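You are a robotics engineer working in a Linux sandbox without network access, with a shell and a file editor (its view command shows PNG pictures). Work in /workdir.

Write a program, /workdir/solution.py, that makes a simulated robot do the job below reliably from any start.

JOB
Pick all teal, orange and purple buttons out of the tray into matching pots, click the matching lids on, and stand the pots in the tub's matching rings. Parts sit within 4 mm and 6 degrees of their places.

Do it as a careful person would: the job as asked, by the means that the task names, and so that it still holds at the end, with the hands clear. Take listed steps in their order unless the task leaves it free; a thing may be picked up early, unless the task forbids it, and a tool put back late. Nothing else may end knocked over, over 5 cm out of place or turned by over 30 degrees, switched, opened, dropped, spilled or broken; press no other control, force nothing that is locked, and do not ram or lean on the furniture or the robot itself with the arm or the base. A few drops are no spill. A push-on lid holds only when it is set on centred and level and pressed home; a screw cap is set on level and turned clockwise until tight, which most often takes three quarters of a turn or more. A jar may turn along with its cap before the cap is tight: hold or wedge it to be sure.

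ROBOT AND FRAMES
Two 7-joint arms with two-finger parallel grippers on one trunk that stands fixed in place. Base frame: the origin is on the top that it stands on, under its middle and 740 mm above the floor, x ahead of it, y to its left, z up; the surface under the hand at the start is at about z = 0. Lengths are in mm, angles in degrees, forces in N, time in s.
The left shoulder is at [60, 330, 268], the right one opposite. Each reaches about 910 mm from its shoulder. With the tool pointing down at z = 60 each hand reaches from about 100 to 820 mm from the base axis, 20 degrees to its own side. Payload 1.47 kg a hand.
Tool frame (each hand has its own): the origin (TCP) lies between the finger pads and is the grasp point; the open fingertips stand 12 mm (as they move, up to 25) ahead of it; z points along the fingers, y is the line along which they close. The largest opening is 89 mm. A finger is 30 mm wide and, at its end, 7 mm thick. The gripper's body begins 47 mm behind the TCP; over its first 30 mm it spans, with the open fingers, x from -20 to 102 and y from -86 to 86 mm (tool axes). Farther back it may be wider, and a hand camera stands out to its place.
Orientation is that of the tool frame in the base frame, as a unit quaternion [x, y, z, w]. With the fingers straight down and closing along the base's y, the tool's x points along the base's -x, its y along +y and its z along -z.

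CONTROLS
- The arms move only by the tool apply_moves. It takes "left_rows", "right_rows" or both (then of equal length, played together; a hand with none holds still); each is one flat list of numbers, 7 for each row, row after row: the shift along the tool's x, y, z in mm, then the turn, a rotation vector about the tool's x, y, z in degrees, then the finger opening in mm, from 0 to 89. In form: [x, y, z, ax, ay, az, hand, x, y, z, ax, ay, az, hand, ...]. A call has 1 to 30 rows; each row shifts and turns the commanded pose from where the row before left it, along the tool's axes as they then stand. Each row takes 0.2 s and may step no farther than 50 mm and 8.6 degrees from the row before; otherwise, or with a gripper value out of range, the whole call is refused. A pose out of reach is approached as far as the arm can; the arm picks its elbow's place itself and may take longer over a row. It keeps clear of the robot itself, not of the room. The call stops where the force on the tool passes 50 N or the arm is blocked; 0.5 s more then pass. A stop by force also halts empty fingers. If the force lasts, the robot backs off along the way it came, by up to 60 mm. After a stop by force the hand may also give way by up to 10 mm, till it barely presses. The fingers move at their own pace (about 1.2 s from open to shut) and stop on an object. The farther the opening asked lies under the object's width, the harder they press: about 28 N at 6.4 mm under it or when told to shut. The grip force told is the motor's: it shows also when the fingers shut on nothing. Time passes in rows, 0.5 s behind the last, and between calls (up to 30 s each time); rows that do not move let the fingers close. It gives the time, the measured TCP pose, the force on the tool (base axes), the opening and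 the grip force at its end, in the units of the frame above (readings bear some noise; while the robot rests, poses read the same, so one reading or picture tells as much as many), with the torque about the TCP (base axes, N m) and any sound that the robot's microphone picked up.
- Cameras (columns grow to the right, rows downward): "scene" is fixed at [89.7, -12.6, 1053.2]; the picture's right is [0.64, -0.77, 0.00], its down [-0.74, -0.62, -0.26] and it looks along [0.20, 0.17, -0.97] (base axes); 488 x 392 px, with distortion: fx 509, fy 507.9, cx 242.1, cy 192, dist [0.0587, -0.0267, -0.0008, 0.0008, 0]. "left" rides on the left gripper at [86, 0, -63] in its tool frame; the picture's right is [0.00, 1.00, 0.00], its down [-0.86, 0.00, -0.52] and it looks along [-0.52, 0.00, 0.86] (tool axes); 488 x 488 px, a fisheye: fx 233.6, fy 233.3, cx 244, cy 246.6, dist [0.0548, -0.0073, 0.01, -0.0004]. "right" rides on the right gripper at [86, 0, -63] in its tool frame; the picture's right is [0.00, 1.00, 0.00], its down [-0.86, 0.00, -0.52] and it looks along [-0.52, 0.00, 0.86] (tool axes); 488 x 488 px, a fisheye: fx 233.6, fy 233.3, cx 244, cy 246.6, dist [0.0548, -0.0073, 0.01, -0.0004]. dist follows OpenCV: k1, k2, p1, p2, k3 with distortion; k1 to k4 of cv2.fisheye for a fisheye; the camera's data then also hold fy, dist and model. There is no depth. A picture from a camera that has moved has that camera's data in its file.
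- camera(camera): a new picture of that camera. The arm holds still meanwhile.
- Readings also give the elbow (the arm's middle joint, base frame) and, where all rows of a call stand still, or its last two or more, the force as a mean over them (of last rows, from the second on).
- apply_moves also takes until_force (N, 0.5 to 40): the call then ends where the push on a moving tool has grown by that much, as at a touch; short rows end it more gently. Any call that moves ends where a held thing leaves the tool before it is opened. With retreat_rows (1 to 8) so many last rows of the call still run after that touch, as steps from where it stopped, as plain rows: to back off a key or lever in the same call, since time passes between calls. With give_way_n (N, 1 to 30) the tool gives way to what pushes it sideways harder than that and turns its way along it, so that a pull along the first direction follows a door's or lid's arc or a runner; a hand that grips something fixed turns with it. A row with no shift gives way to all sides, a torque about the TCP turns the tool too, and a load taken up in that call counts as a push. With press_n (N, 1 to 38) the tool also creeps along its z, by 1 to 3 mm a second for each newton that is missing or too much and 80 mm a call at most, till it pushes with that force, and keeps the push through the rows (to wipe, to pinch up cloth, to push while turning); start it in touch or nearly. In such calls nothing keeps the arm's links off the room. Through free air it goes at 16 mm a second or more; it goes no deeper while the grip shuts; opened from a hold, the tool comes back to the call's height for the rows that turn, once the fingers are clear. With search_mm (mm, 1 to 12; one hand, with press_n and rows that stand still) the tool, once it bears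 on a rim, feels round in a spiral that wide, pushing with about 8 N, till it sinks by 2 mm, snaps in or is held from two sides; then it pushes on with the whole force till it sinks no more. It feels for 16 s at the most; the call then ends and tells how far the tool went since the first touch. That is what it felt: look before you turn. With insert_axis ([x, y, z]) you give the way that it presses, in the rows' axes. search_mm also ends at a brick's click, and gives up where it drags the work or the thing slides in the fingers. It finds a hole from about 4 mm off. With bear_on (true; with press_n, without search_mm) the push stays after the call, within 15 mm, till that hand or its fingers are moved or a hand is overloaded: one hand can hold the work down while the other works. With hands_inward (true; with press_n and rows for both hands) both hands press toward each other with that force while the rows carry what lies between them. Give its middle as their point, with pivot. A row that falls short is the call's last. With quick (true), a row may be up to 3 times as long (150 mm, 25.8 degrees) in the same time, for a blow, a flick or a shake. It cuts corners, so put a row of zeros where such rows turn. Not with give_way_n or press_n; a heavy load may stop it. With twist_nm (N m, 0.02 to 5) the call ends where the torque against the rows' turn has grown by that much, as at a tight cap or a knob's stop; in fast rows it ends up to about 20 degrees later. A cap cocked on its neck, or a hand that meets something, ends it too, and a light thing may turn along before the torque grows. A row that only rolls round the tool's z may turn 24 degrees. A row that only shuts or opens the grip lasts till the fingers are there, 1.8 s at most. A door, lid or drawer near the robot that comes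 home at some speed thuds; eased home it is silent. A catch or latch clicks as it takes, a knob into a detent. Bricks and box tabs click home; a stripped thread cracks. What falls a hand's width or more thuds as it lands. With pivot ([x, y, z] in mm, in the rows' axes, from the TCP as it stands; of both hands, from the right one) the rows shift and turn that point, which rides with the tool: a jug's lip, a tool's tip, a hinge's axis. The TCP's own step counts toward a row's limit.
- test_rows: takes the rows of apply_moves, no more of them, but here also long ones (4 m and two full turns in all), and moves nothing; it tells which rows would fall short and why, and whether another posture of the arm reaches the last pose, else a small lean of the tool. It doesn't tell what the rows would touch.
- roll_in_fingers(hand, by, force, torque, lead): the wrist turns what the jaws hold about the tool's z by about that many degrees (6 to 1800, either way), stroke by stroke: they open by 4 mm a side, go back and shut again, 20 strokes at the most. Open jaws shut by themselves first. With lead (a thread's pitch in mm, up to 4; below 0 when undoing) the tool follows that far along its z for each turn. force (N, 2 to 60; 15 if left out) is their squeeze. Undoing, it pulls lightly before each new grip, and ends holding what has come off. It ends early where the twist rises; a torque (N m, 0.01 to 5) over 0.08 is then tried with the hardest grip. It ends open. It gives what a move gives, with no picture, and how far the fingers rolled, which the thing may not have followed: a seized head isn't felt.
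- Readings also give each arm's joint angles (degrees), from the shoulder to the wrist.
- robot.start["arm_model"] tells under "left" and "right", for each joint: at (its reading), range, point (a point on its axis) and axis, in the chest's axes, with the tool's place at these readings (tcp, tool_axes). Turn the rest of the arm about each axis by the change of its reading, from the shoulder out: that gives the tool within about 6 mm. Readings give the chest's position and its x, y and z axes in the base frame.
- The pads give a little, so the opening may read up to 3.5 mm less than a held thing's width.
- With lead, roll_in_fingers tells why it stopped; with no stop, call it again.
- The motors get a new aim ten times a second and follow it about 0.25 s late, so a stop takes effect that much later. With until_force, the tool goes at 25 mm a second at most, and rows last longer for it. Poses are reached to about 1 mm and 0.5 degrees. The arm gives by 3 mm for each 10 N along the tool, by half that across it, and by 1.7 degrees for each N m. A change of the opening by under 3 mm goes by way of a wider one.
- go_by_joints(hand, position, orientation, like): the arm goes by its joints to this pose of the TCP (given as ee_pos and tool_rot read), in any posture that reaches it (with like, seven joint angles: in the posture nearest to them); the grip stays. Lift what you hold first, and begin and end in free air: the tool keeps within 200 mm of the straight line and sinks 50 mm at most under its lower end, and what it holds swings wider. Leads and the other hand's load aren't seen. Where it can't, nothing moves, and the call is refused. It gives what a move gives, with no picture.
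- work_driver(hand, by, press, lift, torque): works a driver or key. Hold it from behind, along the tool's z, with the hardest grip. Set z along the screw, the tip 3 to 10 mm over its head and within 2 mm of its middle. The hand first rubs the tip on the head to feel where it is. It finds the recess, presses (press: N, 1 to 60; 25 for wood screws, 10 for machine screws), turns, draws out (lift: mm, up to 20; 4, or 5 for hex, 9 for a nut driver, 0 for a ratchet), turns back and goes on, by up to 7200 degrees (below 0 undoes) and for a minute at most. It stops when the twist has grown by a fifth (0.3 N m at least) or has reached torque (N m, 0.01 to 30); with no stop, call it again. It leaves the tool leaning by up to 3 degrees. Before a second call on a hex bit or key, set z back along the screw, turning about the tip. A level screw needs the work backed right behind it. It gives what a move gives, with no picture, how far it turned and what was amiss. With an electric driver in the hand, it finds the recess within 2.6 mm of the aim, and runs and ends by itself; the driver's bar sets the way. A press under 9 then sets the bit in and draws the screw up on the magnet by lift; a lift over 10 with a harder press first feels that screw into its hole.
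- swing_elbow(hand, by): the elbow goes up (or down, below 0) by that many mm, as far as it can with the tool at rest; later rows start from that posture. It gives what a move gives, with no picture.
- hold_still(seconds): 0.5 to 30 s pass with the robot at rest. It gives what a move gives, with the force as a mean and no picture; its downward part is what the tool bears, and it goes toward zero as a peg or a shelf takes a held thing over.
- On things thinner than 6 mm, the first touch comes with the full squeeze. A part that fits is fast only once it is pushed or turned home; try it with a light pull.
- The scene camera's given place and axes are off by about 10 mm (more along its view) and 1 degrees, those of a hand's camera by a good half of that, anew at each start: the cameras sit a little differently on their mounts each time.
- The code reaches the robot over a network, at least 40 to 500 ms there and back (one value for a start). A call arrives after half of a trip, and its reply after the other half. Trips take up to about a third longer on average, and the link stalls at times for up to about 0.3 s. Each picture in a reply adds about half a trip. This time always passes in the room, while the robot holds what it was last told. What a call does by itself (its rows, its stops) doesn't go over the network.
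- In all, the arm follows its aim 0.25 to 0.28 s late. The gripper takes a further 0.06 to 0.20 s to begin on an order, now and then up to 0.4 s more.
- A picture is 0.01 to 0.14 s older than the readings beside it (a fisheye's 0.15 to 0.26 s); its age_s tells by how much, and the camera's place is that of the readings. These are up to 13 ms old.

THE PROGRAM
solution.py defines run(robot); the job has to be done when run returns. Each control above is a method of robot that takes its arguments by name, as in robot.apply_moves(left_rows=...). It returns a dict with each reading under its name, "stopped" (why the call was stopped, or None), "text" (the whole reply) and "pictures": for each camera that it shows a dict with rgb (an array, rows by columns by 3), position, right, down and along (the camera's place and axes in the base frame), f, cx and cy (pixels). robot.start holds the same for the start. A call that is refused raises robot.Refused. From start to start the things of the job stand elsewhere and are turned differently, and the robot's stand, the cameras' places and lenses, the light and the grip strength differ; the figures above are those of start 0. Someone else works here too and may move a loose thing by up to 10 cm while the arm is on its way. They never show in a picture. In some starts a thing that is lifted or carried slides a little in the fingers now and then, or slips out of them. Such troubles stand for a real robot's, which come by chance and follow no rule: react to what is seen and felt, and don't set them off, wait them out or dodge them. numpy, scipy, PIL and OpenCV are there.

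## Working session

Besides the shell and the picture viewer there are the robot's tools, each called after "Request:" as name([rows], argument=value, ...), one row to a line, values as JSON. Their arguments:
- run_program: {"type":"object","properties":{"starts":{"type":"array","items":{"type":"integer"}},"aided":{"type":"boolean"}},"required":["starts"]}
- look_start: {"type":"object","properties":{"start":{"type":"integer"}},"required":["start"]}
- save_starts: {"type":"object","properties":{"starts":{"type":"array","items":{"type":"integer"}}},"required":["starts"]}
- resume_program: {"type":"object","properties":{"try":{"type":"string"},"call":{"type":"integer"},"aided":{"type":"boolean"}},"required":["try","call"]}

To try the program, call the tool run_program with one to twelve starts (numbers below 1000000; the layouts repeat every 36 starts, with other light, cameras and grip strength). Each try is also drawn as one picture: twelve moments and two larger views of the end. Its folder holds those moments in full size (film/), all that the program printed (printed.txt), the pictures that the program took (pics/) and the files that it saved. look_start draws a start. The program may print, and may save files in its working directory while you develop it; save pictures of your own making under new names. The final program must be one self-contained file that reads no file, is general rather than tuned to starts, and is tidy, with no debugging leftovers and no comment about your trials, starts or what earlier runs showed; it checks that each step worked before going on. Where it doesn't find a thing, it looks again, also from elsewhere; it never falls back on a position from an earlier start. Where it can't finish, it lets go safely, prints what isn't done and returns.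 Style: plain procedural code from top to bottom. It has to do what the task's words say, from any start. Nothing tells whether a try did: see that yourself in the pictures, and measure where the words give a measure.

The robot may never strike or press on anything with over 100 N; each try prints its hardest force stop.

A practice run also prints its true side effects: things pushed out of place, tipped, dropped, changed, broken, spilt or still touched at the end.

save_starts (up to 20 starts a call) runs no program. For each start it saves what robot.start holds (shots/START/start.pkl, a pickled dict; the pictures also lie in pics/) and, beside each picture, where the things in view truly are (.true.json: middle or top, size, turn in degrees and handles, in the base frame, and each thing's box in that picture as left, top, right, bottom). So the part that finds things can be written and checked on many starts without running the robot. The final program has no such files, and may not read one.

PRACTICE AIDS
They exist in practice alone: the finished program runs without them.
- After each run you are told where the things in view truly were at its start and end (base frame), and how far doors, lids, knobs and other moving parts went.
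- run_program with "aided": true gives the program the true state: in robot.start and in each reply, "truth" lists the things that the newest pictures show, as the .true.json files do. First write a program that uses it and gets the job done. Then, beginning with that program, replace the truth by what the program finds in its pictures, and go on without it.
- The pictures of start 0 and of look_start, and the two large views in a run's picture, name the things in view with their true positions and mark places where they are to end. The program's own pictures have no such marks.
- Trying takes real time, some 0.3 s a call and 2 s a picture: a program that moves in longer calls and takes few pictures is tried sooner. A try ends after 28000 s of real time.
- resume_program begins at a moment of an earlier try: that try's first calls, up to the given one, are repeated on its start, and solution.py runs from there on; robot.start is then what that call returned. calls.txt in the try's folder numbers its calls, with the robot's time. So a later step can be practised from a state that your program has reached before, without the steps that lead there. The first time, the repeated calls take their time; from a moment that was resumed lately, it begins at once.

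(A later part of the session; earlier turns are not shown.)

```bash
cd /workdir && ls && wc -l src/* solution.py && cat summ.py
```

```text
build.py
cam.py
crop.py
data.py
devlib.py
ed.py
exp1.py
exp2.py
exp3.py
exp4.py
exp5.py
f.sh
lg.sh
mont.py
offline.py
pics
runs
shots
solution.py
src
start0
summ.py
tmp
truth.py
up.py
vis0.py
vis1.py
   150 src/a_head.py
   446 src/b_see.py
   394 src/c_move.py
   425 src/d_job.py
    33 src/z_dev.py
  1452 solution.py
  2900 total
import sys,glob,re,os,numpy as np
for d in sorted(glob.glob(f'/workdir/runs/{sys.argv[1]}_start*'),key=lambda d:int(d.split('start')[1])):
    L=open(d+'/log.txt').read().split('\n'); print('==',d.split('/')[-1],'real %.0f s'%(os.path.getmtime(d+'/log.txt')-os.path.getmtime(d+'/solution.py')))
    print('  ',' | '.join(re.sub(r'^\d+ ','',l) for l in L if re.match(r'\d+ (panel|calib)',l)))
    print('   lids',[l.split()[3]+('s' if 'snap' in l else '-') for l in L if 'lid height' in l],'rings',[l.split()[3] for l in L if 'ring height' in l],'searches',sum('search_mm' in l for l in L),'refused',sum(' refused ' in l for l in L),'setdown',sum('SET DOWN' in l for l in L),'surveys',sum('SURVEY' in l for l in L))
    J=np.array([eval(re.findall(r'\[[^\]]*\]',l.split(' w ')[1])[0]) for l in L if '   . l' in l][3:]); print('   |j| max',np.abs(J).max(0),'room min',min([float(l.split('room ')[1].split()[0]) for l in L if ' over [' in l] or [0]))
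    E={}
    for l in L:
        m=re.search(r'locate pic \d+ \w+ (\w+) fit ([\d.]+) share ([\d.]+).* found \[([^\]]*)\]',l)
        if m: E.setdefault(m[1],[]).append([float(m[2]),float(m[3]),np.hypot(*map(float,m[4].split()))])
    print('  ',' '.join('%s %.2f/%.2f/%.1f'%(k,*np.min(v,0)[:2],np.max(v,0)[2]) for k,v in E.items()))
    t=0
    for l in L:
        if l[:1].isdigit(): t=l.split()[0]
        if l.startswith('PRINT'): print('  ',t,l[6:200])
        if 'heard' in l and '   . ' in l and 'snap' not in l: print('  ',t,re.findall(r"heard[^']*",l))
```

```bash
cd /workdir && cat src/a_head.py src/c_move.py
```

```text
"""Sort buttons into pots, click the lids on and stand the pots in the tub's rings.

Everything is found in pictures of the hand camera, whose mount is first calibrated on the
tub's rings. A pose is [x, y, z, heading, lean]: the heading is the side on which the camera
rides, and a positive lean points the fingers toward that side.
"""
from itertools import product

import cv2
import numpy as np
from scipy.ndimage import binary_fill_holes, minimum_filter1d
from scipy.optimize import least_squares
from scipy.spatial.transform import Rotation

ORDER = {"teal": 4, "orange": 4, "purple": 3}
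# Middle hue, half width of the hue window and usual saturation.
PAINT = {"teal": (167, 16, 0.70), "orange": (28, 11, 0.80), "purple": (254, 22, 0.48),
         "pink": (330, 18, 0.70)}
BASE = {"left": np.array([60.0, 330.0]), "right": np.array([60.0, -330.0])}
BENCH = (10, 690, -520, 670)

# Radius and height of each kind of thing; "closed" is a pot with its lid on.
SIZE = {"button": (9.5, 15), "lid": (29.5, 10.5), "pot": (27, 42), "closed": (29.5, 45.5)}
# Opening on the way in, width when held, and height of the fingertips over the thing's foot.
GRIP = {"button": (32, 18.6, 1.2), "lid": (73, 58.3, 1.2), "pot": (68, 53.5, 16),
        "closed": (72, 58.3, 29), "press": (3, 3, 0)}
RING_TOP, RING_FLOOR, RING_PITCH = 19, 3, 74
TRAY_HALF, TRAY_TOP, TRAY_FLOOR = (79, 123), 16, 4
CARD_WIDTH, CARD_LINES = 424, (0, 111, 211, 312, 411)

# Poses from which the camera looks over the bench, and how they vary from round to round.
STATIONS = [(400, 620, 240, 90, 0), (400, 500, 240, 90, 0), (400, 360, 240, 90, 0),
            (400, 220, 240, 90, 0), (400, 80, 240, 90, 0), (400, -60, 240, 90, 0),
            (400, -180, 240, 70, -10), (400, -275, 215, 45, -20), (300, -260, 220, -70, 15),
            (230, -200, 240, -90, 0), (250, -80, 240, -90, 0), (250, 50, 240, -90, 0),
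            (250, 190, 240, -90, 0), (280, 330, 240, -90, 0), (250, 470, 240, -90, 0)]
SHIFTS = [(0, 0, 0, 0, 0), (10, 45, -20, -6, 0), (-10, 20, -40, 4, 0)]

state = {}
world = {}


class Trouble(Exception):
    """A step did not go as planned."""


def wrap(angle):
    return (angle + 180) % 360 - 180


def unit(degrees):
    angle = np.radians(degrees)
    return np.stack([np.cos(angle), np.sin(angle)], -1)


def bearing(vector):
    return np.degrees(np.arctan2(vector[..., 1], vector[..., 0]))


def length(vector):
    return np.linalg.norm(vector, axis=-1)


def at_height(xy, z):
    xy = np.asarray(xy, float)
    return np.concatenate([xy, np.broadcast_to(z, xy.shape[:-1])[..., None]], -1)


def grid(x0, x1, y0, y1, step):
    xs, ys = np.arange(x0, x1 + 1e-6, step), np.arange(y0, y1 + 1e-6, step)
    return np.stack(np.meshgrid(xs, ys, indexing="ij"), -1)


def arc(radius, z, step, half=180, middle=0):
    angles = np.arange(0, 360, step) if half == 180 else np.arange(-half, half + 1, step)
    return at_height(radius * unit(middle + angles), z)


# ---------------------------------------------------------------- solids

def solid(xy, top, radius=0, half=(0, 0), turn=0, slope=0):
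    """An upright box with rounded corners, whose front may lean back by slope."""
    return {"xy": np.array(xy, float), "top": top, "radius": radius, "half": half,
            "axes": np.array([unit(turn), unit(turn + 90)]).T, "slope": slope}


def gap_to(solids, points):
    """Distance from each point to the nearest of the solids, at most 60 mm."""
    gap = np.full(points.shape[:-1], 60.0)
    if not gap.size:
        return gap
    flat = points.reshape(-1, 3)
    low, high = flat.min(0), flat.max(0)
    for s in solids:
        away = length(s["xy"] - np.clip(s["xy"], low[:2], high[:2]))
        if away > 60 + s["radius"] + np.hypot(*s["half"]) or low[2] > s["top"] + 60:
            continue
        local = (points[..., :2] - s["xy"]) @ s["axes"]
        u, z = local[..., 0], points[..., 2]
        du = np.maximum(u, s["slope"] * z - u) - s["half"][0]
        dv = np.abs(local[..., 1]) - s["half"][1]
        side = np.hypot(np.maximum(du, 0), np.maximum(dv, 0)) - s["radius"]
        side += np.minimum(np.maximum(du, dv), 0)
        gap = np.minimum(gap, np.maximum(side, z - s["top"]))
    return gap


def tip_ahead(opening):
    return np.interp(opening, [0, 19, 32, 45, 60, 72, 89], [24.6, 25, 25, 23.8, 21.2, 18.3, 12.2])


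def box_points(x0, x1, y0, y1, z0, z1, step):
    lines = [np.linspace(a, b, int(np.ceil((b - a) / step)) + 1)
             for a, b in ((x0, x1), (y0, y1), (z0, z1))]
    points = np.stack(np.meshgrid(*lines), -1).reshape(-1, 3)
    return points[((points == (x0, y0, z0)) | (points == (x1, y1, z1))).any(1)]


def finger_parts(opening):
    """Points on the tip, shank and knuckle of both fingers, in tool axes."""
    y, z = opening / 2, tip_ahead(opening)
    parts = [box_points(-15, 15, y, y + 7, z - 20, z, 7.5),
             box_points(-15, 15, y, y + 13, z - 42, z - 20, 15),
             box_points(-18, 18, y, y + 28, z - 60, z - 42, 18)]
    return parts + [p * (1, -1, 1) for p in parts]


def hand_points(opening):
    """Points on the fingers, knuckles, body, camera and wrist, in tool axes."""
    wide = max(opening / 2 + 42, 66)
    return np.vstack(finger_parts(opening) + [
        box_points(-20, 20, -wide, wide, -77, tip_ahead(opening) - 60, 24),
        box_points(-40, 40, -64, 64, -160, -60, 40),
        box_points(62, 106, -22, 22, -90, -44, 23),
        box_points(-50, 50, -50, 50, -320, -160, 55)])


def grip_points(kind):
    """Points on the hand, and on all that its fingertips sweep as they close on such a thing."""
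    opening, width, _ = GRIP[kind]
    y, z = opening / 2 + 7, tip_ahead(width)
    return np.vstack([hand_points(opening), box_points(-15, 15, -y, y, z - 10, z, 3.4)])


def thing_points(kind):
    """Points on the outside of a thing, from the middle of its foot."""
    radius, top = SIZE[kind]
    return np.vstack([arc(radius, 0, 20), arc(radius, top, 20), arc(radius / 2, 0, 90)])


# ---------------------------------------------------------------- moving

def frame(pose):
    """The position and the tool axes of a pose, or of many."""
    pose = np.asarray(pose, float)
    way, lean = unit(pose[..., 3]), np.radians(pose[..., 4])
    x = at_height(way * np.cos(lean)[..., None], np.sin(lean))
    z = at_height(way * np.sin(lean)[..., None], -np.cos(lean))
    return pose[..., :3], np.stack([x, np.cross(z, x), z], -1)


def measured(hand="left"):
    return np.array(state[hand + "_ee_pos"]), Rotation.from_quat(state[hand + "_tool_rot"]).as_matrix()


def current(hand="left"):
    position, axes = measured(hand)
    return np.r_[position, bearing(axes[:, 1]) + 90, np.degrees(np.arcsin(axes[2, 0]))]


def raised(pose, by):
    return pose + np.array([0, 0, by, 0, 0])


def backed(pose, by):
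    """A pose drawn back along the fingers; the first 20 mm go straight up, or flat from far inward."""
    pose, first, start = np.array(pose), min(by, 20), np.array(pose)
    start[..., 4] = np.where(pose[..., 4] > -25, 0, -45)
    pose[..., :3] -= first * frame(start)[1][..., 2] + (by - first) * frame(pose)[1][..., 2]
    return pose


def twist(pose, hand="left"):
    """The heading as seen from the arm's base, which the last joint has to make."""
    return wrap(pose[..., 3] - bearing(pose[..., :2] - BASE[hand]))


def leg(start, goal, step, turn, hand="left"):
    """Poses on a straight line, at most a step and a turn apart, without the start."""
    share = np.linspace(0, 1, 401)
    poses = start + share[:, None] * (goal - start)
    swing = twist(goal, hand) - twist(start, hand)
    swing = swing if abs(swing) < 355 else wrap(swing)
    poses[:, 3] = bearing(poses[:, :2] - BASE[hand]) + twist(start, hand) + share * swing
    change = np.diff(poses, axis=0)
    effort = np.cumsum(np.maximum(length(change[:, :3]) / step, length(wrap(change[:, 3:])) / turn))
    marks = np.linspace(0, effort[-1], max(1, int(np.ceil(effort[-1]))) + 1)[1:-1]
    return np.vstack([poses[np.searchsorted(effort, marks) + 1], goal])


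def path(corners, step, turn, hand="left"):
    """The poses from where the hand is through all corners, with a pause at each."""
    corners = [current(hand)] + list(corners)
    return np.vstack([np.vstack([leg(a, b, step, turn, hand), b]) for a, b in zip(corners, corners[1:])])


def rows_for(poses, hand="left"):
    rows, (position, axes) = [], measured(hand)
    for next_position, next_axes in zip(*frame(poses)):
        turn = Rotation.from_matrix(axes.T @ next_axes).as_rotvec(degrees=True)
        rows.append([*(next_position - position) @ axes, *turn, state["opening"] if hand == "left" else 89])
        position, axes = next_position, next_axes
    return np.array(rows)


def play(robot, rows, hand="left", **options):
    """Play rows. True if they all ran; a lost load or an unlooked-for stop is trouble."""
    for first in range(0, len(rows), 30):
        flat = np.ravel(rows[first:first + 30]).astype(float).tolist()
        state.update(robot.apply_moves(**{hand + "_rows": flat}, **options))
        state["heard"] += "".join(line for line in state["text"].splitlines() if "heard" in line)
        trace(hand, len(flat) // 7, options)  #D
        if world["held"] and not gripping():
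            raise Trouble("the load slipped from the fingers")
        if state["stopped"]:
            if not options:
                raise Trouble("the arm was stopped: " + state["stopped"])
            return False
    return True


def follow(robot, corners, hand="left", step=44, **options):
    return play(robot, rows_for(path(corners, step, 7.3, hand), hand), hand, **options)


def stay(robot, count=1, **options):
    return play(robot, [[0, 0, 0, 0, 0, 0, state["opening"]]] * count, **options)


def set_fingers(robot, opening):
    state["opening"] = opening
    stay(robot)


def gripping():
    return state["left_gripper_width"] > state["opening"] + 4


def settle(robot, pose, within):
    """Correct what is left of the way to a pose. False if the hand touched something."""
    for _ in range(2):
        if length(current()[:3] - pose[:3]) > within and not follow(robot, [pose], step=3, until_force=4):
            return False
    return True


def touch_down(robot, pose, slow, within):
    """Go down to a pose, the last part slowly, ending at a touch. Gives the height left."""
    near = backed(pose, slow)
    if follow(robot, [near], step=10, until_force=4) and settle(robot, near, within):
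        follow(robot, [pose], step=2.5, until_force=3)
    return current()[2] - pose[2]


def slide_in(robot, pose):
    """By the arm's base, feel for the bench and slide in as far as the arm goes. Gives the height left."""
    outward = np.r_[unit(pose[3]), 0, 0, 0]
    if touch_down(robot, raised(pose + 4 * outward, -3), 20, 1.6) < 6:
        follow(robot, [raised(current(), 0.6) - 8 * outward], step=1.5, until_force=5)
    return current()[2] - pose[2]


def rise(robot, height):
    """Draw the hand back until it is about that high."""
    pose = current()
    by = height - pose[2]
    if by > 0:
        follow(robot, [backed(pose, 20)] * bool(by > 20 and abs(pose[4]) > 3) + [backed(pose, by)], step=25)


def straighten(robot, hand, pose):
    """Go by the joints to a pose in free air, with the elbow above the arm."""
    side = 1 if hand == "right" else -1
    position, axes = frame(pose)
    like = np.array(state[hand + "_joint angles"], float)
    like[::2] = side * bearing(pose[:2] - BASE[hand]), 0, 0, -side * twist(pose, hand)
    state.update(robot.go_by_joints(hand=hand, position=position.tolist(), like=like.tolist(),
                                    orientation=Rotation.from_matrix(axes).as_quat().tolist()))
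    trace(hand, "joints", {})  #D


def lift_elbow(robot):
    """Bring the elbow back above the arm if it has wandered to one side."""
    across = unit(bearing(current()[:2] - BASE["left"]) + 90)
    if abs((state["left_elbow"][:2] - BASE["left"]) @ across) > 80:
        state.update(robot.swing_elbow(hand="left", by=200))
        trace("left", "swing", {})  #D


def unfold(robot):
    """Bring both arms into a known posture and park the right one high up."""
    for hand in BASE:
        pose = current(hand)
        way, reach = bearing(pose[:2] - BASE[hand]), length(pose[:2] - BASE[hand])
        reach = 440 if hand == "right" and way >= 0 else min(reach, 440)
        xy = BASE[hand] + reach * unit(way)
        follow(robot, [np.r_[xy, 340, pose[3:]]], hand)
        straighten(robot, hand, np.r_[xy, 340, way + 65, 0])
    straighten(robot, "right", np.r_[BASE["right"] + 430 * unit(-5), 400, -5, 0])
    follow(robot, [np.r_[BASE["right"] + 220 * unit(-5), 620, -5, 0]], "right")


# ---------------------------------------------------------------- planning

def reach_margin(poses, opening):
    """How far poses lie within what the left arm can do; negative outside."""
    position, axes = frame(poses)
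    along = axes[..., 2]
    flange, top = position - 200 * along, position - 247 * along
    # The wrist joint lies beside the tool's axis, on the side of the arm's base.
    inward = at_height(BASE["left"] - top[..., :2], 0)
    inward -= along * (inward * along).sum(-1, keepdims=True)
    span = length(top + 76 * inward / length(inward)[..., None] - at_height(BASE["left"], 268))
    # The robot keeps the fingers well away from the arms' bases, though less so near the bench.
    kept = 99.5 - 0.55 * np.clip(48 - position[..., 2], 0, 20)
    fingers = [length((position + side * (opening / 2 + 3) * axes[..., 1])[..., :2] - base - (12, 0)) - kept
               for side in (-1, 1) for base in BASE.values()]
    return np.min([630 - span, span - 136, 151 - np.abs(twist(poses)), *np.multiply(fingers, 3),
                   length(flange[..., :2] - BASE["left"]) - 176,
                   length(flange[..., :2] - BASE["right"]) - 150], 0)


def room_at(poses, points, solids):
    """The least gap to the solids at each pose, for points in tool axes."""
    position, axes = frame(poses)
    points = position[:, None] + points @ axes.transpose(0, 2, 1)
    return np.where(points[..., 2].min(1) < -1, -1, gap_to(solids, points).min(1))


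def hazards(goal):
    """Where a load must not fall: the tub, the displays, other open pots, and the tray for a pot."""
    if not world["held"]:
        return []
    pots = [solid(pot["xy"], 99, 27) for pot in things("pot") if length(pot["xy"] - goal[:2]) > 25]
    tray = [world["tray"]] if world["held"]["thing"]["kind"] in ("pot", "closed") else []
    return world["fixed"] + pots + [tub()] + tray


def routes(goal):
    """Lists of corners on which hand and load get to the goal with room to spare, the best first."""
    start, held = current(), world["held"]
    opening = max(state["opening"], state["left_gripper_width"])
    points = np.vstack([hand_points(opening), held["points"]]) if held else hand_points(opening)
    solids = obstacles(held["thing"]) if held else obstacles()
    ends, risky = np.array([start, goal]), hazards(goal)
    least_room = min(10, room_at(ends, points, solids).min() - 1)
    least_reach = min(0, reach_margin(ends, opening).min() - 3)
    options = []
    for via in [None, *grid(200, 470, -240, 560, 54).reshape(-1, 2)]:
        stops = [start[:2], goal[:2]] if via is None else [start[:2], via, goal[:2]]
        cost = 0 if via is None else 30
        for a, b in zip(stops, stops[1:]):
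            over = gap_to(risky, at_height(np.linspace(a, b, 40), -99))
            cost += length(b - a) * (1 + 6 * np.clip(1 - over / 35, 0, 1).mean())
        top = max(start[2], goal[2])
        for level in {0, top, top + 35, max(top, 240)}:
            options.append((cost + 8 * max(level - top, 0) + 20 * (level > 0), level, via))
    for _, level, via in sorted(options, key=lambda option: option[0])[:150]:
        corners = [np.r_[end[:2], max(end[2], level), end[3:]] for end in ends]
        if via is not None:
            heading = bearing(via - BASE["left"]) + twist(ends).mean()
            corners.insert(1, np.r_[via, max(level, ends[:, 2].mean()), heading, ends[:, 4].mean()])
        corners = corners[int(level <= start[2]):] + [goal] * int(level > goal[2])
        poses = path(corners, 22, 12)
        if reach_margin(poses, opening).min() >= least_reach:
            if room_at(poses, points, solids).min() >= least_room:
                yield corners


def travel(robot, goal, further=()):
    """Go to the goal on a free route, if the poses beyond it are in reach too. True if it went."""
    lift_elbow(robot)
    for corners, _ in zip(routes(goal), range(2)):
        poses = path(corners + list(further), 70, 20)
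        poses = poses[np.unique(np.linspace(0, len(poses) - 1, 30).round().astype(int))]
        verdict = robot.test_rows(left_rows=rows_for(poses).ravel().tolist())["text"]
        if "every row is in reach" in verdict:
            follow(robot, corners)
            return True
        log("refused", np.round(corners).tolist(), verdict[:260])  #D
    return False


def line_up(robot, xy):
    """For work close to its base, put the arm's elbow straight above the line to xy."""
    way = np.clip(bearing(xy - BASE["left"]), -72, 72)
    pose = np.r_[BASE["left"] + 250 * unit(way), 190, way, 0]
    if length(xy - BASE["left"]) < 190 and travel(robot, pose):
        straighten(robot, "left", pose)


def way_out(poses, height):
    return np.stack([backed(poses, by) for by in (0, 20, 10 + height / 2, height)], -2)


def shunned(pose):
    """Whether a pose is much like one that has failed."""
    return any(length(pose[:3] - other[:3]) < spread + 5 and length(wrap(pose[3:] - other[3:])) < spread
               for other, spread in world["failed"])


def relent():
    """Allow poses again that are only roughly like those that failed; the next time, all of them."""
    world["failed"] = [(pose, 4) for pose, spread in world["failed"] if spread > 4]


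def feasible(poses, costs, grip, height, solids):
    """The poses for such a grip that are in reach and have room all the way in, the best first."""
    ways = way_out(poses, height)
    margin = reach_margin(ways, GRIP[grip][0]).min(1)
    ways, costs, margin = ways[margin > 0], costs[margin > 0], margin[margin > 0]
    points = grip_points(grip)
    room = room_at(ways[:, 0], points, solids)
    costs = costs - 2 * np.minimum(room, 7) - 0.3 * np.minimum(room, 20)
    costs -= np.minimum(margin, 5) + 0.5 * np.minimum(margin, 15) + 0.08 * np.minimum(margin, 45)
    costs += 0.01 * np.abs(twist(ways[:, 0]) - twist(current()))
    for i in np.argsort(costs):
        if room[i] > 0.2 and not shunned(ways[i, 0]) and room_at(ways[i, 1:], points, solids).min() > 0.2:
            world["last"] = "room", room[i].round(1), "margin", margin[i].round()  #D
            yield ways[i, 0]


def go_over(robot, poses, costs, grip, height, thing, *spared):
    """Travel to that height over the best of the poses for a thing, and give that pose."""
    known = len(world["failed"])
    for pose, _ in zip(feasible(poses, costs, grip, height, obstacles(thing, *spared)), range(24)):
        if travel(robot, backed(pose, height), [backed(pose, 20), pose]):
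            log("over", pose.round(), "twist", twist(pose).round(), *world["last"])  #D
            world["trying"].append((pose.copy(), 25))
            lift_elbow(robot)
            return pose
        world["failed"].append((pose, 4))
    if len(world["failed"]) == known:
        relent()
    raise Trouble(f"there is no free way for the hand with the {name(thing)}")


def headings(xy):
    return bearing(xy - BASE["left"]) + np.arange(-150, 151, 10)


def grasps(thing):
    """Poses that grip a thing, and what speaks against each."""
    kind = thing["kind"]
    _, width, tips = GRIP[kind]
    floor = floor_under(kind, thing["xy"])
    # Each choice is a lean, how far toward the camera the thing sits between the pads, and a cost.
    if kind in ("button", "lid"):
        choices = [(0, shift, abs(shift) / 2) for shift in (0, -4, 4, -8, 8, -10, 10)]
        choices += [(lean, -np.clip(0.45 * lean, -9, 9), abs(lean) / 4 + min(abs(lean), 20) / 4.5)
                    for lean in (-30, -20, -10, 10, 15, 20, 30, 40)]
        choices += [(-30, 5, 20), (-30, 2, 29), (-30, -1, 42)]
    else:
        choices = [(0, 0, 0), (0, -5, 2.5), (0, 5, 2.5), (-10, 0, 2.5), (-20, 0, 5), (-30, 0, 7.5)]
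    poses, costs = [], []
    for (lean, shift, cost), aside in product(choices, (0, -3.5, 3.5)):
        cos, sin = unit(lean)
        z = floor + tips + tip_ahead(width) * cos + 15 * abs(sin)
        ahead = (shift + (z - floor - tips - 5) * sin) / cos
        cost += 2.1 * abs(aside) + (2 if kind == "button" else 9) * (lean != 0)
        for heading in headings(thing["xy"]):
            xy = thing["xy"] - ahead * unit(heading) + aside * unit(heading + 90)
            poses.append(np.r_[xy, z, heading, lean])
            costs.append(cost)
    return np.array(poses), np.array(costs)


def blockers(thing):
    """The loose things that have to go before the hand has room to grip a thing; None if that won't do."""
    loose = [t for t in world["things"] if t["colour"] in ORDER and t["kind"] != "closed" and t is not thing]
    padded = [body(t, 3) for t in loose]
    poses, costs = grasps(thing)
    # Making room is better than a poor grip.
    for good, extra in ((costs < 23, padded), (costs < np.inf, [])):
        for pose in feasible(poses[good], costs[good], thing["kind"], 70, obstacles(thing, *loose) + extra):
            way, points = way_out(pose, 70), grip_points(thing["kind"])
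            return [t for t, s in zip(loose, padded) if room_at(way, points, [s]).min() < 0]
    return None


def presses(thing):
    """Poses that set the shut fingertips on top of a thing, and what speaks against each."""
    top = at_height(thing["xy"], body(thing)["top"])
    poses, costs = [], []
    # Each choice is a lean, and how far toward the camera the fingertips touch.
    for lean, shift in ((0, 0), (0, -8), (0, 8), (10, -9), (-10, 9), (-20, 10), (-30, 10)):
        for heading in headings(thing["xy"]):
            axes = frame([0, 0, 0, heading, lean])[1]
            poses.append(np.r_[top - axes @ (shift, 0, tip_ahead(0)), heading, lean])
            costs.append(abs(shift) / 2 + abs(lean))
    room = room_at(raised(np.array(poses), -7), hand_points(0), obstacles(thing))
    return np.array(poses), costs - 4 * np.minimum(room, 4)


def way_to_open(thing, pose):
    """The short straight way on which the hand draws a thing best clear of all that stands round it."""
    radius, solids = SIZE[thing["kind"]][0], obstacles(thing)
    ways = np.vstack([far * unit(np.arange(0, 360, 6)) for far in (26, 55, 90, 130)])
    shifts = np.linspace(0.1, 1, 10)[:, None, None] * ways
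    gaps = gap_to(solids, at_height(thing["xy"] + shifts, -99)) - radius
    poses = pose + np.pad(shifts[1::2].reshape(-1, 2), ((0, 0), (0, 3)))
    lack = np.minimum(room_at(poses, hand_points(3), solids) - 2, reach_margin(poses, 3) / 5)
    scores = np.minimum(gaps[-1], 26) + 3 * np.minimum(gaps.min(0), 2) - length(ways) / 7
    return ways[np.argmax(scores + 4 * np.minimum(lack.reshape(5, -1).min(0), 0))]


def placings(xy, floor, lean):
    """Poses that hold the load with its foot at that place."""
    held = world["held"]
    poses = np.array([[0, 0, 0, heading, lean] for heading in headings(xy)])
    middle = at_height(xy, floor + SIZE[held["thing"]["kind"]][1] / 2)
    poses[:, :3] = middle - frame(poses)[1] @ held["middle"]
    return poses, np.zeros(len(poses))


def workable(xy, solids):
    """Whether the upright hand can work on a pot at xy from several sides."""
    poses = np.array([[*xy, 50, heading, 0] for heading in headings(xy)])
    margin = np.minimum(reach_margin(poses, 76), reach_margin(raised(poses, 50), 76))
    return ((margin > 12) & (room_at(poses, hand_points(76), solids) > 8)).sum() >= 4


def free_spot(near, *kept_clear):
    """The bare place nearest to a point where the load can be set down and gripped upright."""
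    thing, lean = world["held"]["thing"], world["held"]["lean"]
    places, solids = world["plain"], obstacles(thing)
    reach = length(places - BASE["left"])
    places = places[(reach > 225) & (reach < 640) & (places[:, 0] > 90) & (places[:, 0] < 480)]
    taken = solids + [world["tray"]] + [solid(xy, 99, 150) for xy in kept_clear]
    places = places[gap_to(taken, at_height(places, -99)) > 44]
    for xy in places[np.argsort(length(places - near))][:600:4]:
        if workable(xy, solids) and list(feasible(*placings(xy, -1, lean), thing["kind"], 55, solids))[2:]:
            return xy
    raise Trouble("there is no clear place on the bench")
```

```bash
cd /workdir && cat src/d_job.py src/z_dev.py build.py
```

```text
# ---------------------------------------------------------------- looking

def things(kind, colour=None):
    return [t for t in world["things"] if t["kind"] == kind and colour in (None, t["colour"])]


def name(thing):
    return thing["colour"] + " " + thing["kind"].replace("closed", "pot")


def look(robot):
    """A view from the left hand, with its fingers masked."""
    position, axes = measured()
    reply = robot.camera(camera="left")
    remember_truth(reply)  #D
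    fingers = [position + part @ axes.T for part in finger_parts(state["left_gripper_width"])]
    return make_view(reply["pictures"]["left"], "left", fingers)


def tour(robot, stations):
    views = []
    state["opening"] = 89
    for station in stations:
        if travel(robot, np.array(station, float)):
            views.append(look(robot))
    if len(views) < 2:
        raise Trouble("the camera cannot get over the bench")
    return views


def take_stock(views):
    """List the pots, lids and loose buttons that the views show."""
    world["things"] = []

    def free(hits, kind, margin):
        solids = world["fixed"] + [solid(t["xy"], 99, SIZE[t["kind"]][0]) for t in world["things"]]
        solids += [tub()] * (kind == "pot")
        return [hit for hit in hits if gap_to(solids, at_height(hit[0], 1)) > margin]

    def add(kind, colour, xy, score):
        xy, _ = refine(views, kind, colour, xy, floor_under(kind, xy))
        world["things"].append({"kind": kind, "colour": colour, "xy": xy})
        log_thing(kind, colour, xy, score)  #D

    for colour in ORDER:
        expected = {"lid": 0, "closed": 0.1 if colour in world["clicked"] else -0.1}
        hits = [(score + bonus, kind, xy) for kind, bonus in expected.items()
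                for xy, score in free(search(views, kind, colour, 0.6), kind, 10)]
        if hits:
            score, kind, xy = max(hits, key=lambda hit: hit[0])
            add(kind, colour, xy, score)
    for colour in ORDER:
        if not things("closed", colour):
            for xy, score in free(search(views, "pot", colour, 0.6), "pot", 18)[:1]:
                add("pot", colour, xy, score)
    for colour in ORDER:
        for xy, score in free(search(views, "button", colour, 0.65), "button", 4):
            if score > 0.85 or len(things("button", colour)) + world["filled"][colour] < ORDER[colour]:
                add("button", colour, xy, score)
    for colour in ("pink", "black"):
        for xy, score in free(search(views, "button", colour, 0.55), "button", 4):
            if gap_to([world["tray"]], at_height(xy, 1)) < 0 or (colour == "pink" and score > 0.85):
                add("button", colour, xy, score)


def follow_rings(views):
    """Find the empty rings anew; those that hold a pot have moved along with them."""
    moves = {}
    for colour, old in world["rings"].items():
        for xy, _ in search(views, "ring", colour, 0.75)[:colour not in world["stood"]]:
            moves[colour] = refine(views, "ring", colour, xy)[0] - old
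    for colour in ORDER if moves else ():
        world["rings"][colour] = world["rings"][colour] + moves.get(colour, np.mean([*moves.values()], 0))


def survey(robot):
    """Look over the whole bench and find everything anew, from other stations if need be."""
    for _ in SHIFTS:
        shift = SHIFTS[world["surveys"] % len(SHIFTS)]
        world["surveys"] += 1
        log("SURVEY", world["surveys"])  #D
        views = tour(robot, [np.add(station, shift) for station in STATIONS])
        if "rings" in world:
            follow_rings(views)
        elif calibrate(views):
            map_room(views)
        else:
            continue
        take_stock(views)
        map_plain(views)
        if all(things("pot", colour) and things("lid", colour) for colour in open_pots()):
            return
    raise Trouble("a pot, a lid or the tub is not to be seen")


def locate(view, kind, colour, xy, floor):
    """Where a close view shows a thing that is expected near xy."""
    near = xy + grid(-14, 14, -14, 14, 1).reshape(-1, 2)
    fit, weight = match(view, kind, colour, near, floor, 0.2 if kind == "ring" else 0.4)
    fit = fit * (weight > 0)
    best = near[fit > fit.max() - 0.03].mean(0)
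    found, share = max((refine([view], kind, colour, seed, floor) for seed in (xy, best)), key=lambda f: f[1])
    if kind in ("button", "lid") and share < 0.55:
        # Half an outline says less than the paint as a whole.
        found = xy if length(best - xy) < 4 else best
    log_located(kind, colour, xy, best, found, fit.max(), share)  #D
    if fit.max() < (0.6 if kind == "button" else 0.25) or share < 0.2 or length(found - xy) > 14:
        raise Trouble(f"the {colour} {kind} is not where it was")
    return found


# ---------------------------------------------------------------- handling

def approach(robot, thing, choices, grip):
    """Go over a thing, look where exactly it lies, and give the best pose of the choices for it."""
    kind, opening = thing["kind"], GRIP[grip][0]
    state["opening"] = opening
    line_up(robot, thing["xy"])
    for _ in range(3):
        pose = go_over(robot, *choices(thing), grip, 70, thing)
        if abs(state["left_gripper_width"] - opening) > 2:
            set_fingers(robot, opening)
        found = locate(look(robot), kind, thing["colour"], thing["xy"], floor_under(kind, thing["xy"]))
        shift, thing["xy"] = found - thing["xy"], found
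        pose[:2] += shift
        if length(shift) < 4 and reach_margin(way_out(pose, 70), opening).min() > 0:
            break
    return pose


def draw_out(robot, thing):
    """Press the fingertips lightly on a cornered thing and draw it into the open."""
    log("DRAW OUT", name(thing), thing["xy"].round())  #D
    pose = approach(robot, thing, presses, "press")
    if touch_down(robot, raised(pose, -4), 12, 1.5) > 10:
        raise Trouble(f"the fingers met something on their way to the {name(thing)}")
    way = way_to_open(thing, pose)
    follow(robot, [current() + np.r_[way, 0, 0, 0]], step=3, press_n=4)
    thing["xy"] = thing["xy"] + way
    rise(robot, 95)


def pick(robot, thing):
    """Grip a thing and lift it."""
    kind = thing["kind"]
    opening, width, tips = GRIP[kind]
    log("PICK", name(thing), kind, thing["xy"].round())  #D
    pose = approach(robot, thing, grasps, kind)
    floor = floor_under(kind, thing["xy"])
    if kind in ("button", "lid") and pose[4] < -25 and reach_margin(pose, opening) < 20:
        short = slide_in(robot, pose)
    else:
        short = touch_down(robot, pose, max(SIZE[kind][1], TRAY_TOP) - tips + 4, 1.6)
        if not state["stopped"]:
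            settle(robot, pose, 2)
    if short > 3:
        raise Trouble(f"the fingers met something on their way to the {name(thing)}")
    set_fingers(robot, max(width - 15, 0))
    if not gripping() or state["left_gripper_width"] > width + 1.8:
        set_fingers(robot, opening)
        raise Trouble(f"the fingers missed the {name(thing)}")
    position, axes = measured()
    middle = (at_height(thing["xy"], floor + SIZE[kind][1] / 2) - position) @ axes * (1, 0, 1)
    points = (thing_points(kind) - (0, 0, SIZE[kind][1] / 2)) @ axes + middle
    world["held"] = {"thing": thing, "middle": middle, "points": points, "lean": pose[4]}
    rise(robot, position[2] + (58 if kind in ("button", "lid") else 38))


def let_go(robot):
    """Open the fingers, note where the load now stands, and rise clear of it."""
    held, world["held"] = world["held"], None
    position, axes = measured()
    held["thing"]["xy"] = (position + axes @ held["middle"])[:2]
    set_fingers(robot, GRIP[held["thing"]["kind"]][0] - 2)
    rise(robot, max(position[2] + 45, 100))


def set_down(robot, xy):
    """Stand the load on the bench."""
    held = world["held"]
    thing = held["thing"]
    log("SET DOWN", thing["kind"], xy.round())  #D
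    floor = floor_under(thing["kind"], xy)
    pose = go_over(robot, *placings(xy, floor - 1, held["lean"]), thing["kind"], 55, thing)
    if touch_down(robot, pose, 20, 4) > 9:
        raise Trouble("something stands where the load was to be set down")
    let_go(robot)


def fetch(robot, thing):
    """Pick a thing up, after making room for the hand if there is none."""
    others = blockers(thing)
    if others is None and thing["kind"] in ("button", "lid"):
        if next(feasible(*presses(thing), "press", 70, obstacles(thing)), None) is not None:
            draw_out(robot, thing)
            others = blockers(thing)
    while others is None and world["failed"]:
        relent()
        others = blockers(thing)
    for other in others or []:
        pick(robot, other)
        set_down(robot, free_spot(other["xy"], thing["xy"]))
    pick(robot, thing)


def fetch_upright(robot, thing, near):
    """Pick a thing up with the fingers straight down, if need be by way of a better place."""
    fetch(robot, thing)
    if world["held"]["lean"]:
        set_down(robot, free_spot(near))
        pick(robot, thing)
    if world["held"]["lean"]:
        raise Trouble(f"the {name(thing)} cannot be gripped upright")


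def slide_in_fingers(view):
    """How far the held lid or pot sits from where it was gripped, and how well it fits there."""
    thing, (position, axes) = world["held"]["thing"], measured()
    mask_view(view, [])
    middle = position + axes @ world["held"]["middle"]
    arcs = OUTLINE["lid"] if thing["kind"] == "lid" else OUTLINE["pot"][:1]
    foot = middle[2] - SIZE[thing["kind"]][1] / 2
    log("  inhand pic", world["npic"], name(thing), np.round(slide_along(view, arcs, thing["colour"], middle[:2], foot, axes[:2, 0]), 2))  #D
    return slide_along(view, arcs, thing["colour"], middle[:2], foot, axes[:2, 0])


def bring(robot, goal, offset, floor, height):
    """Carry the load to that height over a pot or ring, and give the pose that sets it in place."""
    held = world["held"]
    thing = held["thing"]
    base = 0 if goal["kind"] == "ring" else floor_under("pot", goal["xy"])
    pose = go_over(robot, *placings(goal["xy"] + offset, base + floor, 0), thing["kind"], height, thing, goal)
    view, (position, axes) = look(robot), measured()
    slid, fit = (0, 1) if thing["kind"] == "button" else slide_in_fingers(view)
    view["own"].append(position + held["points"] @ axes.T)
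    mask_view(view, world["fixed"])
    shift = locate(view, goal["kind"], goal["colour"], goal["xy"], base) - goal["xy"]
    goal["xy"] = goal["xy"] + shift
    if fit < 0.19 + 0.03 * abs(slid):
        # From higher up the load is seen against another background.
        rise(robot, position[2] + 30)
        slid, fit = slide_in_fingers(look(robot))
    if fit < 0.19 + 0.03 * abs(slid):
        raise Trouble(f"the {name(thing)} sits askew in the fingers")
    held["middle"][0] += slid
    pose[:2] += shift - slid * axes[:2, 0]
    return pose


def recover(robot):
    """After trouble, set down what is still held and get the hand clear."""
    if world["held"] and gripping():
        thing, tried = world["held"]["thing"], []
        for _ in range(3):
            try:
                rise(robot, 110)
                tried.append(free_spot(thing["xy"], *tried))
                set_down(robot, tried[-1])
                return
            except (Trouble, robot.Refused) as trouble:
                print("While setting down:", trouble)
            if not (world["held"] and gripping()):
                break
        else:
            pose = current()
            touch_down(robot, raised(pose, 20 - pose[2]), 10, 9)
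            let_go(robot)
    if world["held"]:
        kind, world["held"] = world["held"]["thing"]["kind"], None
        set_fingers(robot, GRIP[kind][0])
    rise(robot, 130)


# ---------------------------------------------------------------- the job

def one(kind, colour):
    found = things(kind, colour)
    if not found:
        raise Trouble(f"the {colour} {kind} is not to be seen")
    return found[0]


def make_room(robot, pot):
    """Move a pot to a clear place if the hand cannot work upright over it."""
    if not workable(pot["xy"], obstacles(pot)):
        fetch(robot, pot)
        set_down(robot, free_spot(pot["xy"]))


def drop_in(robot, button):
    colour = button["colour"]
    pot = one("pot", colour)
    make_room(robot, pot)
    fetch(robot, button)
    pose = bring(robot, pot, 10.5 * unit(45 + 90 * world["filled"][colour]), 45, 32)
    pose[2] = floor_under("pot", pot["xy"]) + 72
    free = follow(robot, [pose], step=5, until_force=3) and settle(robot, pose, 3)
    if not free and length(current()[:3] - pose[:3]) > 5:
        raise Trouble(f"something is in the way over the {colour} pot")
    let_go(robot)
    world["things"] = [t for t in world["things"] if t is not button]
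    world["filled"][colour] += 1
    locate(look(robot), "pot", colour, pot["xy"], floor_under("pot", pot["xy"]))


def click_on(robot, colour):
    pot, lid = one("pot", colour), one("lid", colour)
    make_room(robot, pot)
    fetch_upright(robot, lid, pot["xy"])
    pose = bring(robot, pot, 0, 35, 42)
    state["heard"] = ""
    if touch_down(robot, pose, 12, 1) > 14:
        raise Trouble(f"something is in the way over the {colour} pot")
    if "snap" not in state["heard"]:
        stay(robot, 5, press_n=16, search_mm=5)
    log("lid height", (current()[2] - pose[2]).round(1), state["heard"])  #D
    if "snap" not in state["heard"]:
        raise Trouble(f"the {colour} lid did not click on")
    stay(robot, 3, press_n=16)
    world["clicked"].add(colour)
    world["things"] = [t for t in world["things"] if t is not pot]
    lid["kind"] = "closed"
    let_go(robot)
    lid["xy"] = locate(look(robot), "closed", colour, lid["xy"], floor_under("closed", lid["xy"]))


def stand_in_ring(robot, colour):
    pot = one("closed", colour)
    ring = {"kind": "ring", "colour": colour, "xy": world["rings"][colour]}
    fetch_upright(robot, pot, ring["xy"])
    pose = bring(robot, ring, 0, RING_FLOOR, 54)
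    if touch_down(robot, raised(pose, -1), 21, 0.8) > 8:
        stay(robot, 5, press_n=8, search_mm=4)
    log("ring height", (current()[2] - pose[2]).round(1))  #D
    if current()[2] - pose[2] > 7:
        raise Trouble(f"the {colour} pot did not go into its ring")
    if colour not in world["clicked"]:
        stay(robot, 3, press_n=16)
    world["stood"].add(colour)
    let_go(robot)
    pot["xy"] = locate(look(robot), "closed", colour, pot["xy"], RING_FLOOR)
    # The tub gives way a little where the pot bears on the ring's rim.
    moved = pot["xy"] - world["rings"][colour]
    world["rings"] = {other: xy + moved for other, xy in world["rings"].items()}


def loose_buttons():
    """The buttons still to be sorted; those near the arm's base come first, while the pots are empty."""
    wanted = [button for button in things("button") if button["colour"] in ORDER]
    return sorted(wanted, key=lambda button: length(button["xy"] - BASE["left"]))


def missing_buttons():
    return [colour for colour, count in ORDER.items() if world["filled"][colour] < count]


def open_pots():
    return [colour for colour in ORDER if not things("closed", colour)]


def pots_outside():
    return [colour for colour in ORDER if colour not in world["stood"]
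            or all(length(pot["xy"] - world["rings"][colour]) > 20 for pot in things("closed", colour))]


def work_through(robot, remaining, handle):
    """Handle what remains until nothing does; after trouble, look anew and come from another side."""
    troubles, unsure = 0, False
    while unsure or remaining():
        world["trying"] = []
        try:
            if unsure:
                recover(robot)
                survey(robot)
            else:
                handle(robot, remaining()[troubles % len(remaining())])
            unsure = False
        except (Trouble, robot.Refused) as trouble:
            troubles, unsure = troubles + 1, True
            world["failed"] += world["trying"]
            if troubles > 11:
                recover(robot)
                raise
            print("Looking again:", trouble)


def fill_pots(robot):
    """Drop buttons into their pots until a new look finds none; look on while some are missing."""
    idle = 0
    for _ in range(8):
        work_through(robot, loose_buttons, drop_in)
        survey(robot)
        idle = 0 if loose_buttons() else idle + 1
        if idle >= (3 if missing_buttons() else 1):
            return
    raise Trouble("buttons keep turning up outside their pots")


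def report():
    left = [f"one {name(button)} lies loose" for button in loose_buttons()]
    left += [f"not all {colour} buttons were seen to go into their pot" for colour in missing_buttons()]
    left += [f"the {colour} lid is not on" for colour in open_pots()]
    left += [f"the {colour} pot is not in its ring" for colour in pots_outside()]
    print("Not done: " + "; ".join(left) if left else "Done.")


def run(robot):
    state.update(robot.start, opening=89, heard="")
    world.update(mount={}, casts=[], things=[], trying=[], failed=[], held=None, surveys=0,
                 clicked=set(), stood=set(), filled=dict.fromkeys(ORDER, 0))
    # The camera's post and the two arms' bases.
    world["fixed"] = [solid((0, 0), 1000, 52), solid((0, 0), 130, 66)]
    for xy in BASE.values():
        world["fixed"] += [solid(xy, 400, 50), solid(xy, 10, 64)]
    try:
        unfold(robot)
        survey(robot)
        fill_pots(robot)
        work_through(robot, open_pots, click_on)
        work_through(robot, pots_outside, stand_in_ring)
        survey(robot)
        work_through(robot, pots_outside, stand_in_ring)
    except (Trouble, robot.Refused) as trouble:
        print("Giving up:", trouble)
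    report()
import sys, time as _time
_log = open("log.txt", "w", buffering=1)
_truth = {}
_print = print
def print(*a):
    _print(*a); _print("PRINT", *a, file=_log)
def log(*a):
    _print("%.0f" % state.get("time_s", 0), *a, file=_log)
def trace(hand, n, options):
    ex = [l for l in state["text"].split("\n") if not l.startswith(("left_", "right_", "chest", "time_s")) and "joints allow" not in l]
    log("   .", hand[0], n, options or "", current(hand).round(1).tolist(), "w", state[hand + "_gripper_width"], "Fz", state[hand + "_force"][2], [int(a) for a in state[hand + "_joint angles"]], state["stopped"] or "", ex or "")
_NAME = {"button": " coat button", "lid": " snap lid", "pot": " button pot", "closed": " snap lid"}
def remember_truth(reply):
    world["npic"] = world.get("npic", 0) + 1
    for name in {t["name"] for t in reply.get("truth", [])}:
        new = [t for t in reply["truth"] if t["name"] == name]
        old = [t for t in _truth.get(name, []) if "coat" in name and all(length(np.subtract(t["centre"], u["centre"])) > 8 for u in new)]
        _truth[name] = new + old
def _true(kind, colour, xy):
    if kind == "ring":
        c = [dict(t, centre=np.array(t["centre"]) + at_height(74 * k * unit(t["yaw"]), 0)) for t in _truth.get("order tub", []) for k in (-1, 0, 1)]
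    else:
        c = _truth.get(colour + _NAME[kind], [])
    return min(c, key=lambda t: length(np.array(t["centre"][:2]) - xy)) if c else None
def log_thing(kind, colour, xy, score):
    t = _true(kind, colour, xy)
    log("   thing", colour, kind, xy.round(), "%.2f" % score, "" if t is None else "err %s" % (xy - t["centre"][:2]).round(1))
def log_located(kind, colour, xy, best, found, fit, share):
    t = _true(kind, colour, found); R = measured()[1][:2, :2]
    s = "shift %s" % ((found - xy) @ R).round(1)
    if t is not None:
        c = np.array(t["centre"][:2]); s += " ERR prior %s best %s found %s z %s tilt %s" % (((xy - c) @ R).round(1), ((best - c) @ R).round(1), ((found - c) @ R).round(1), t["centre"][2], t["tilt"])
    log("  locate pic", world["npic"], colour, kind, "fit %.2f share %.2f" % (fit, share), s)
import sys,re
final='final' in sys.argv
parts=[open(f'/workdir/src/{f}.py').read().rstrip('\n') for f in('a_head','b_see','c_move','d_job')]
s='\n\n\n'.join(parts)+'\n'
if final: s=''.join(l for l in s.splitlines(True) if not l.rstrip().endswith('#D'))
else:
    s+='\n\n'+open('/workdir/src/z_dev.py').read()
    for a in sys.argv[1:]: s+='\n\n'+open(a).read()
compile(s,'solution.py','exec'); open('/workdir/solution.py','w').write(s); print(len(s.splitlines()),'lines')
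```

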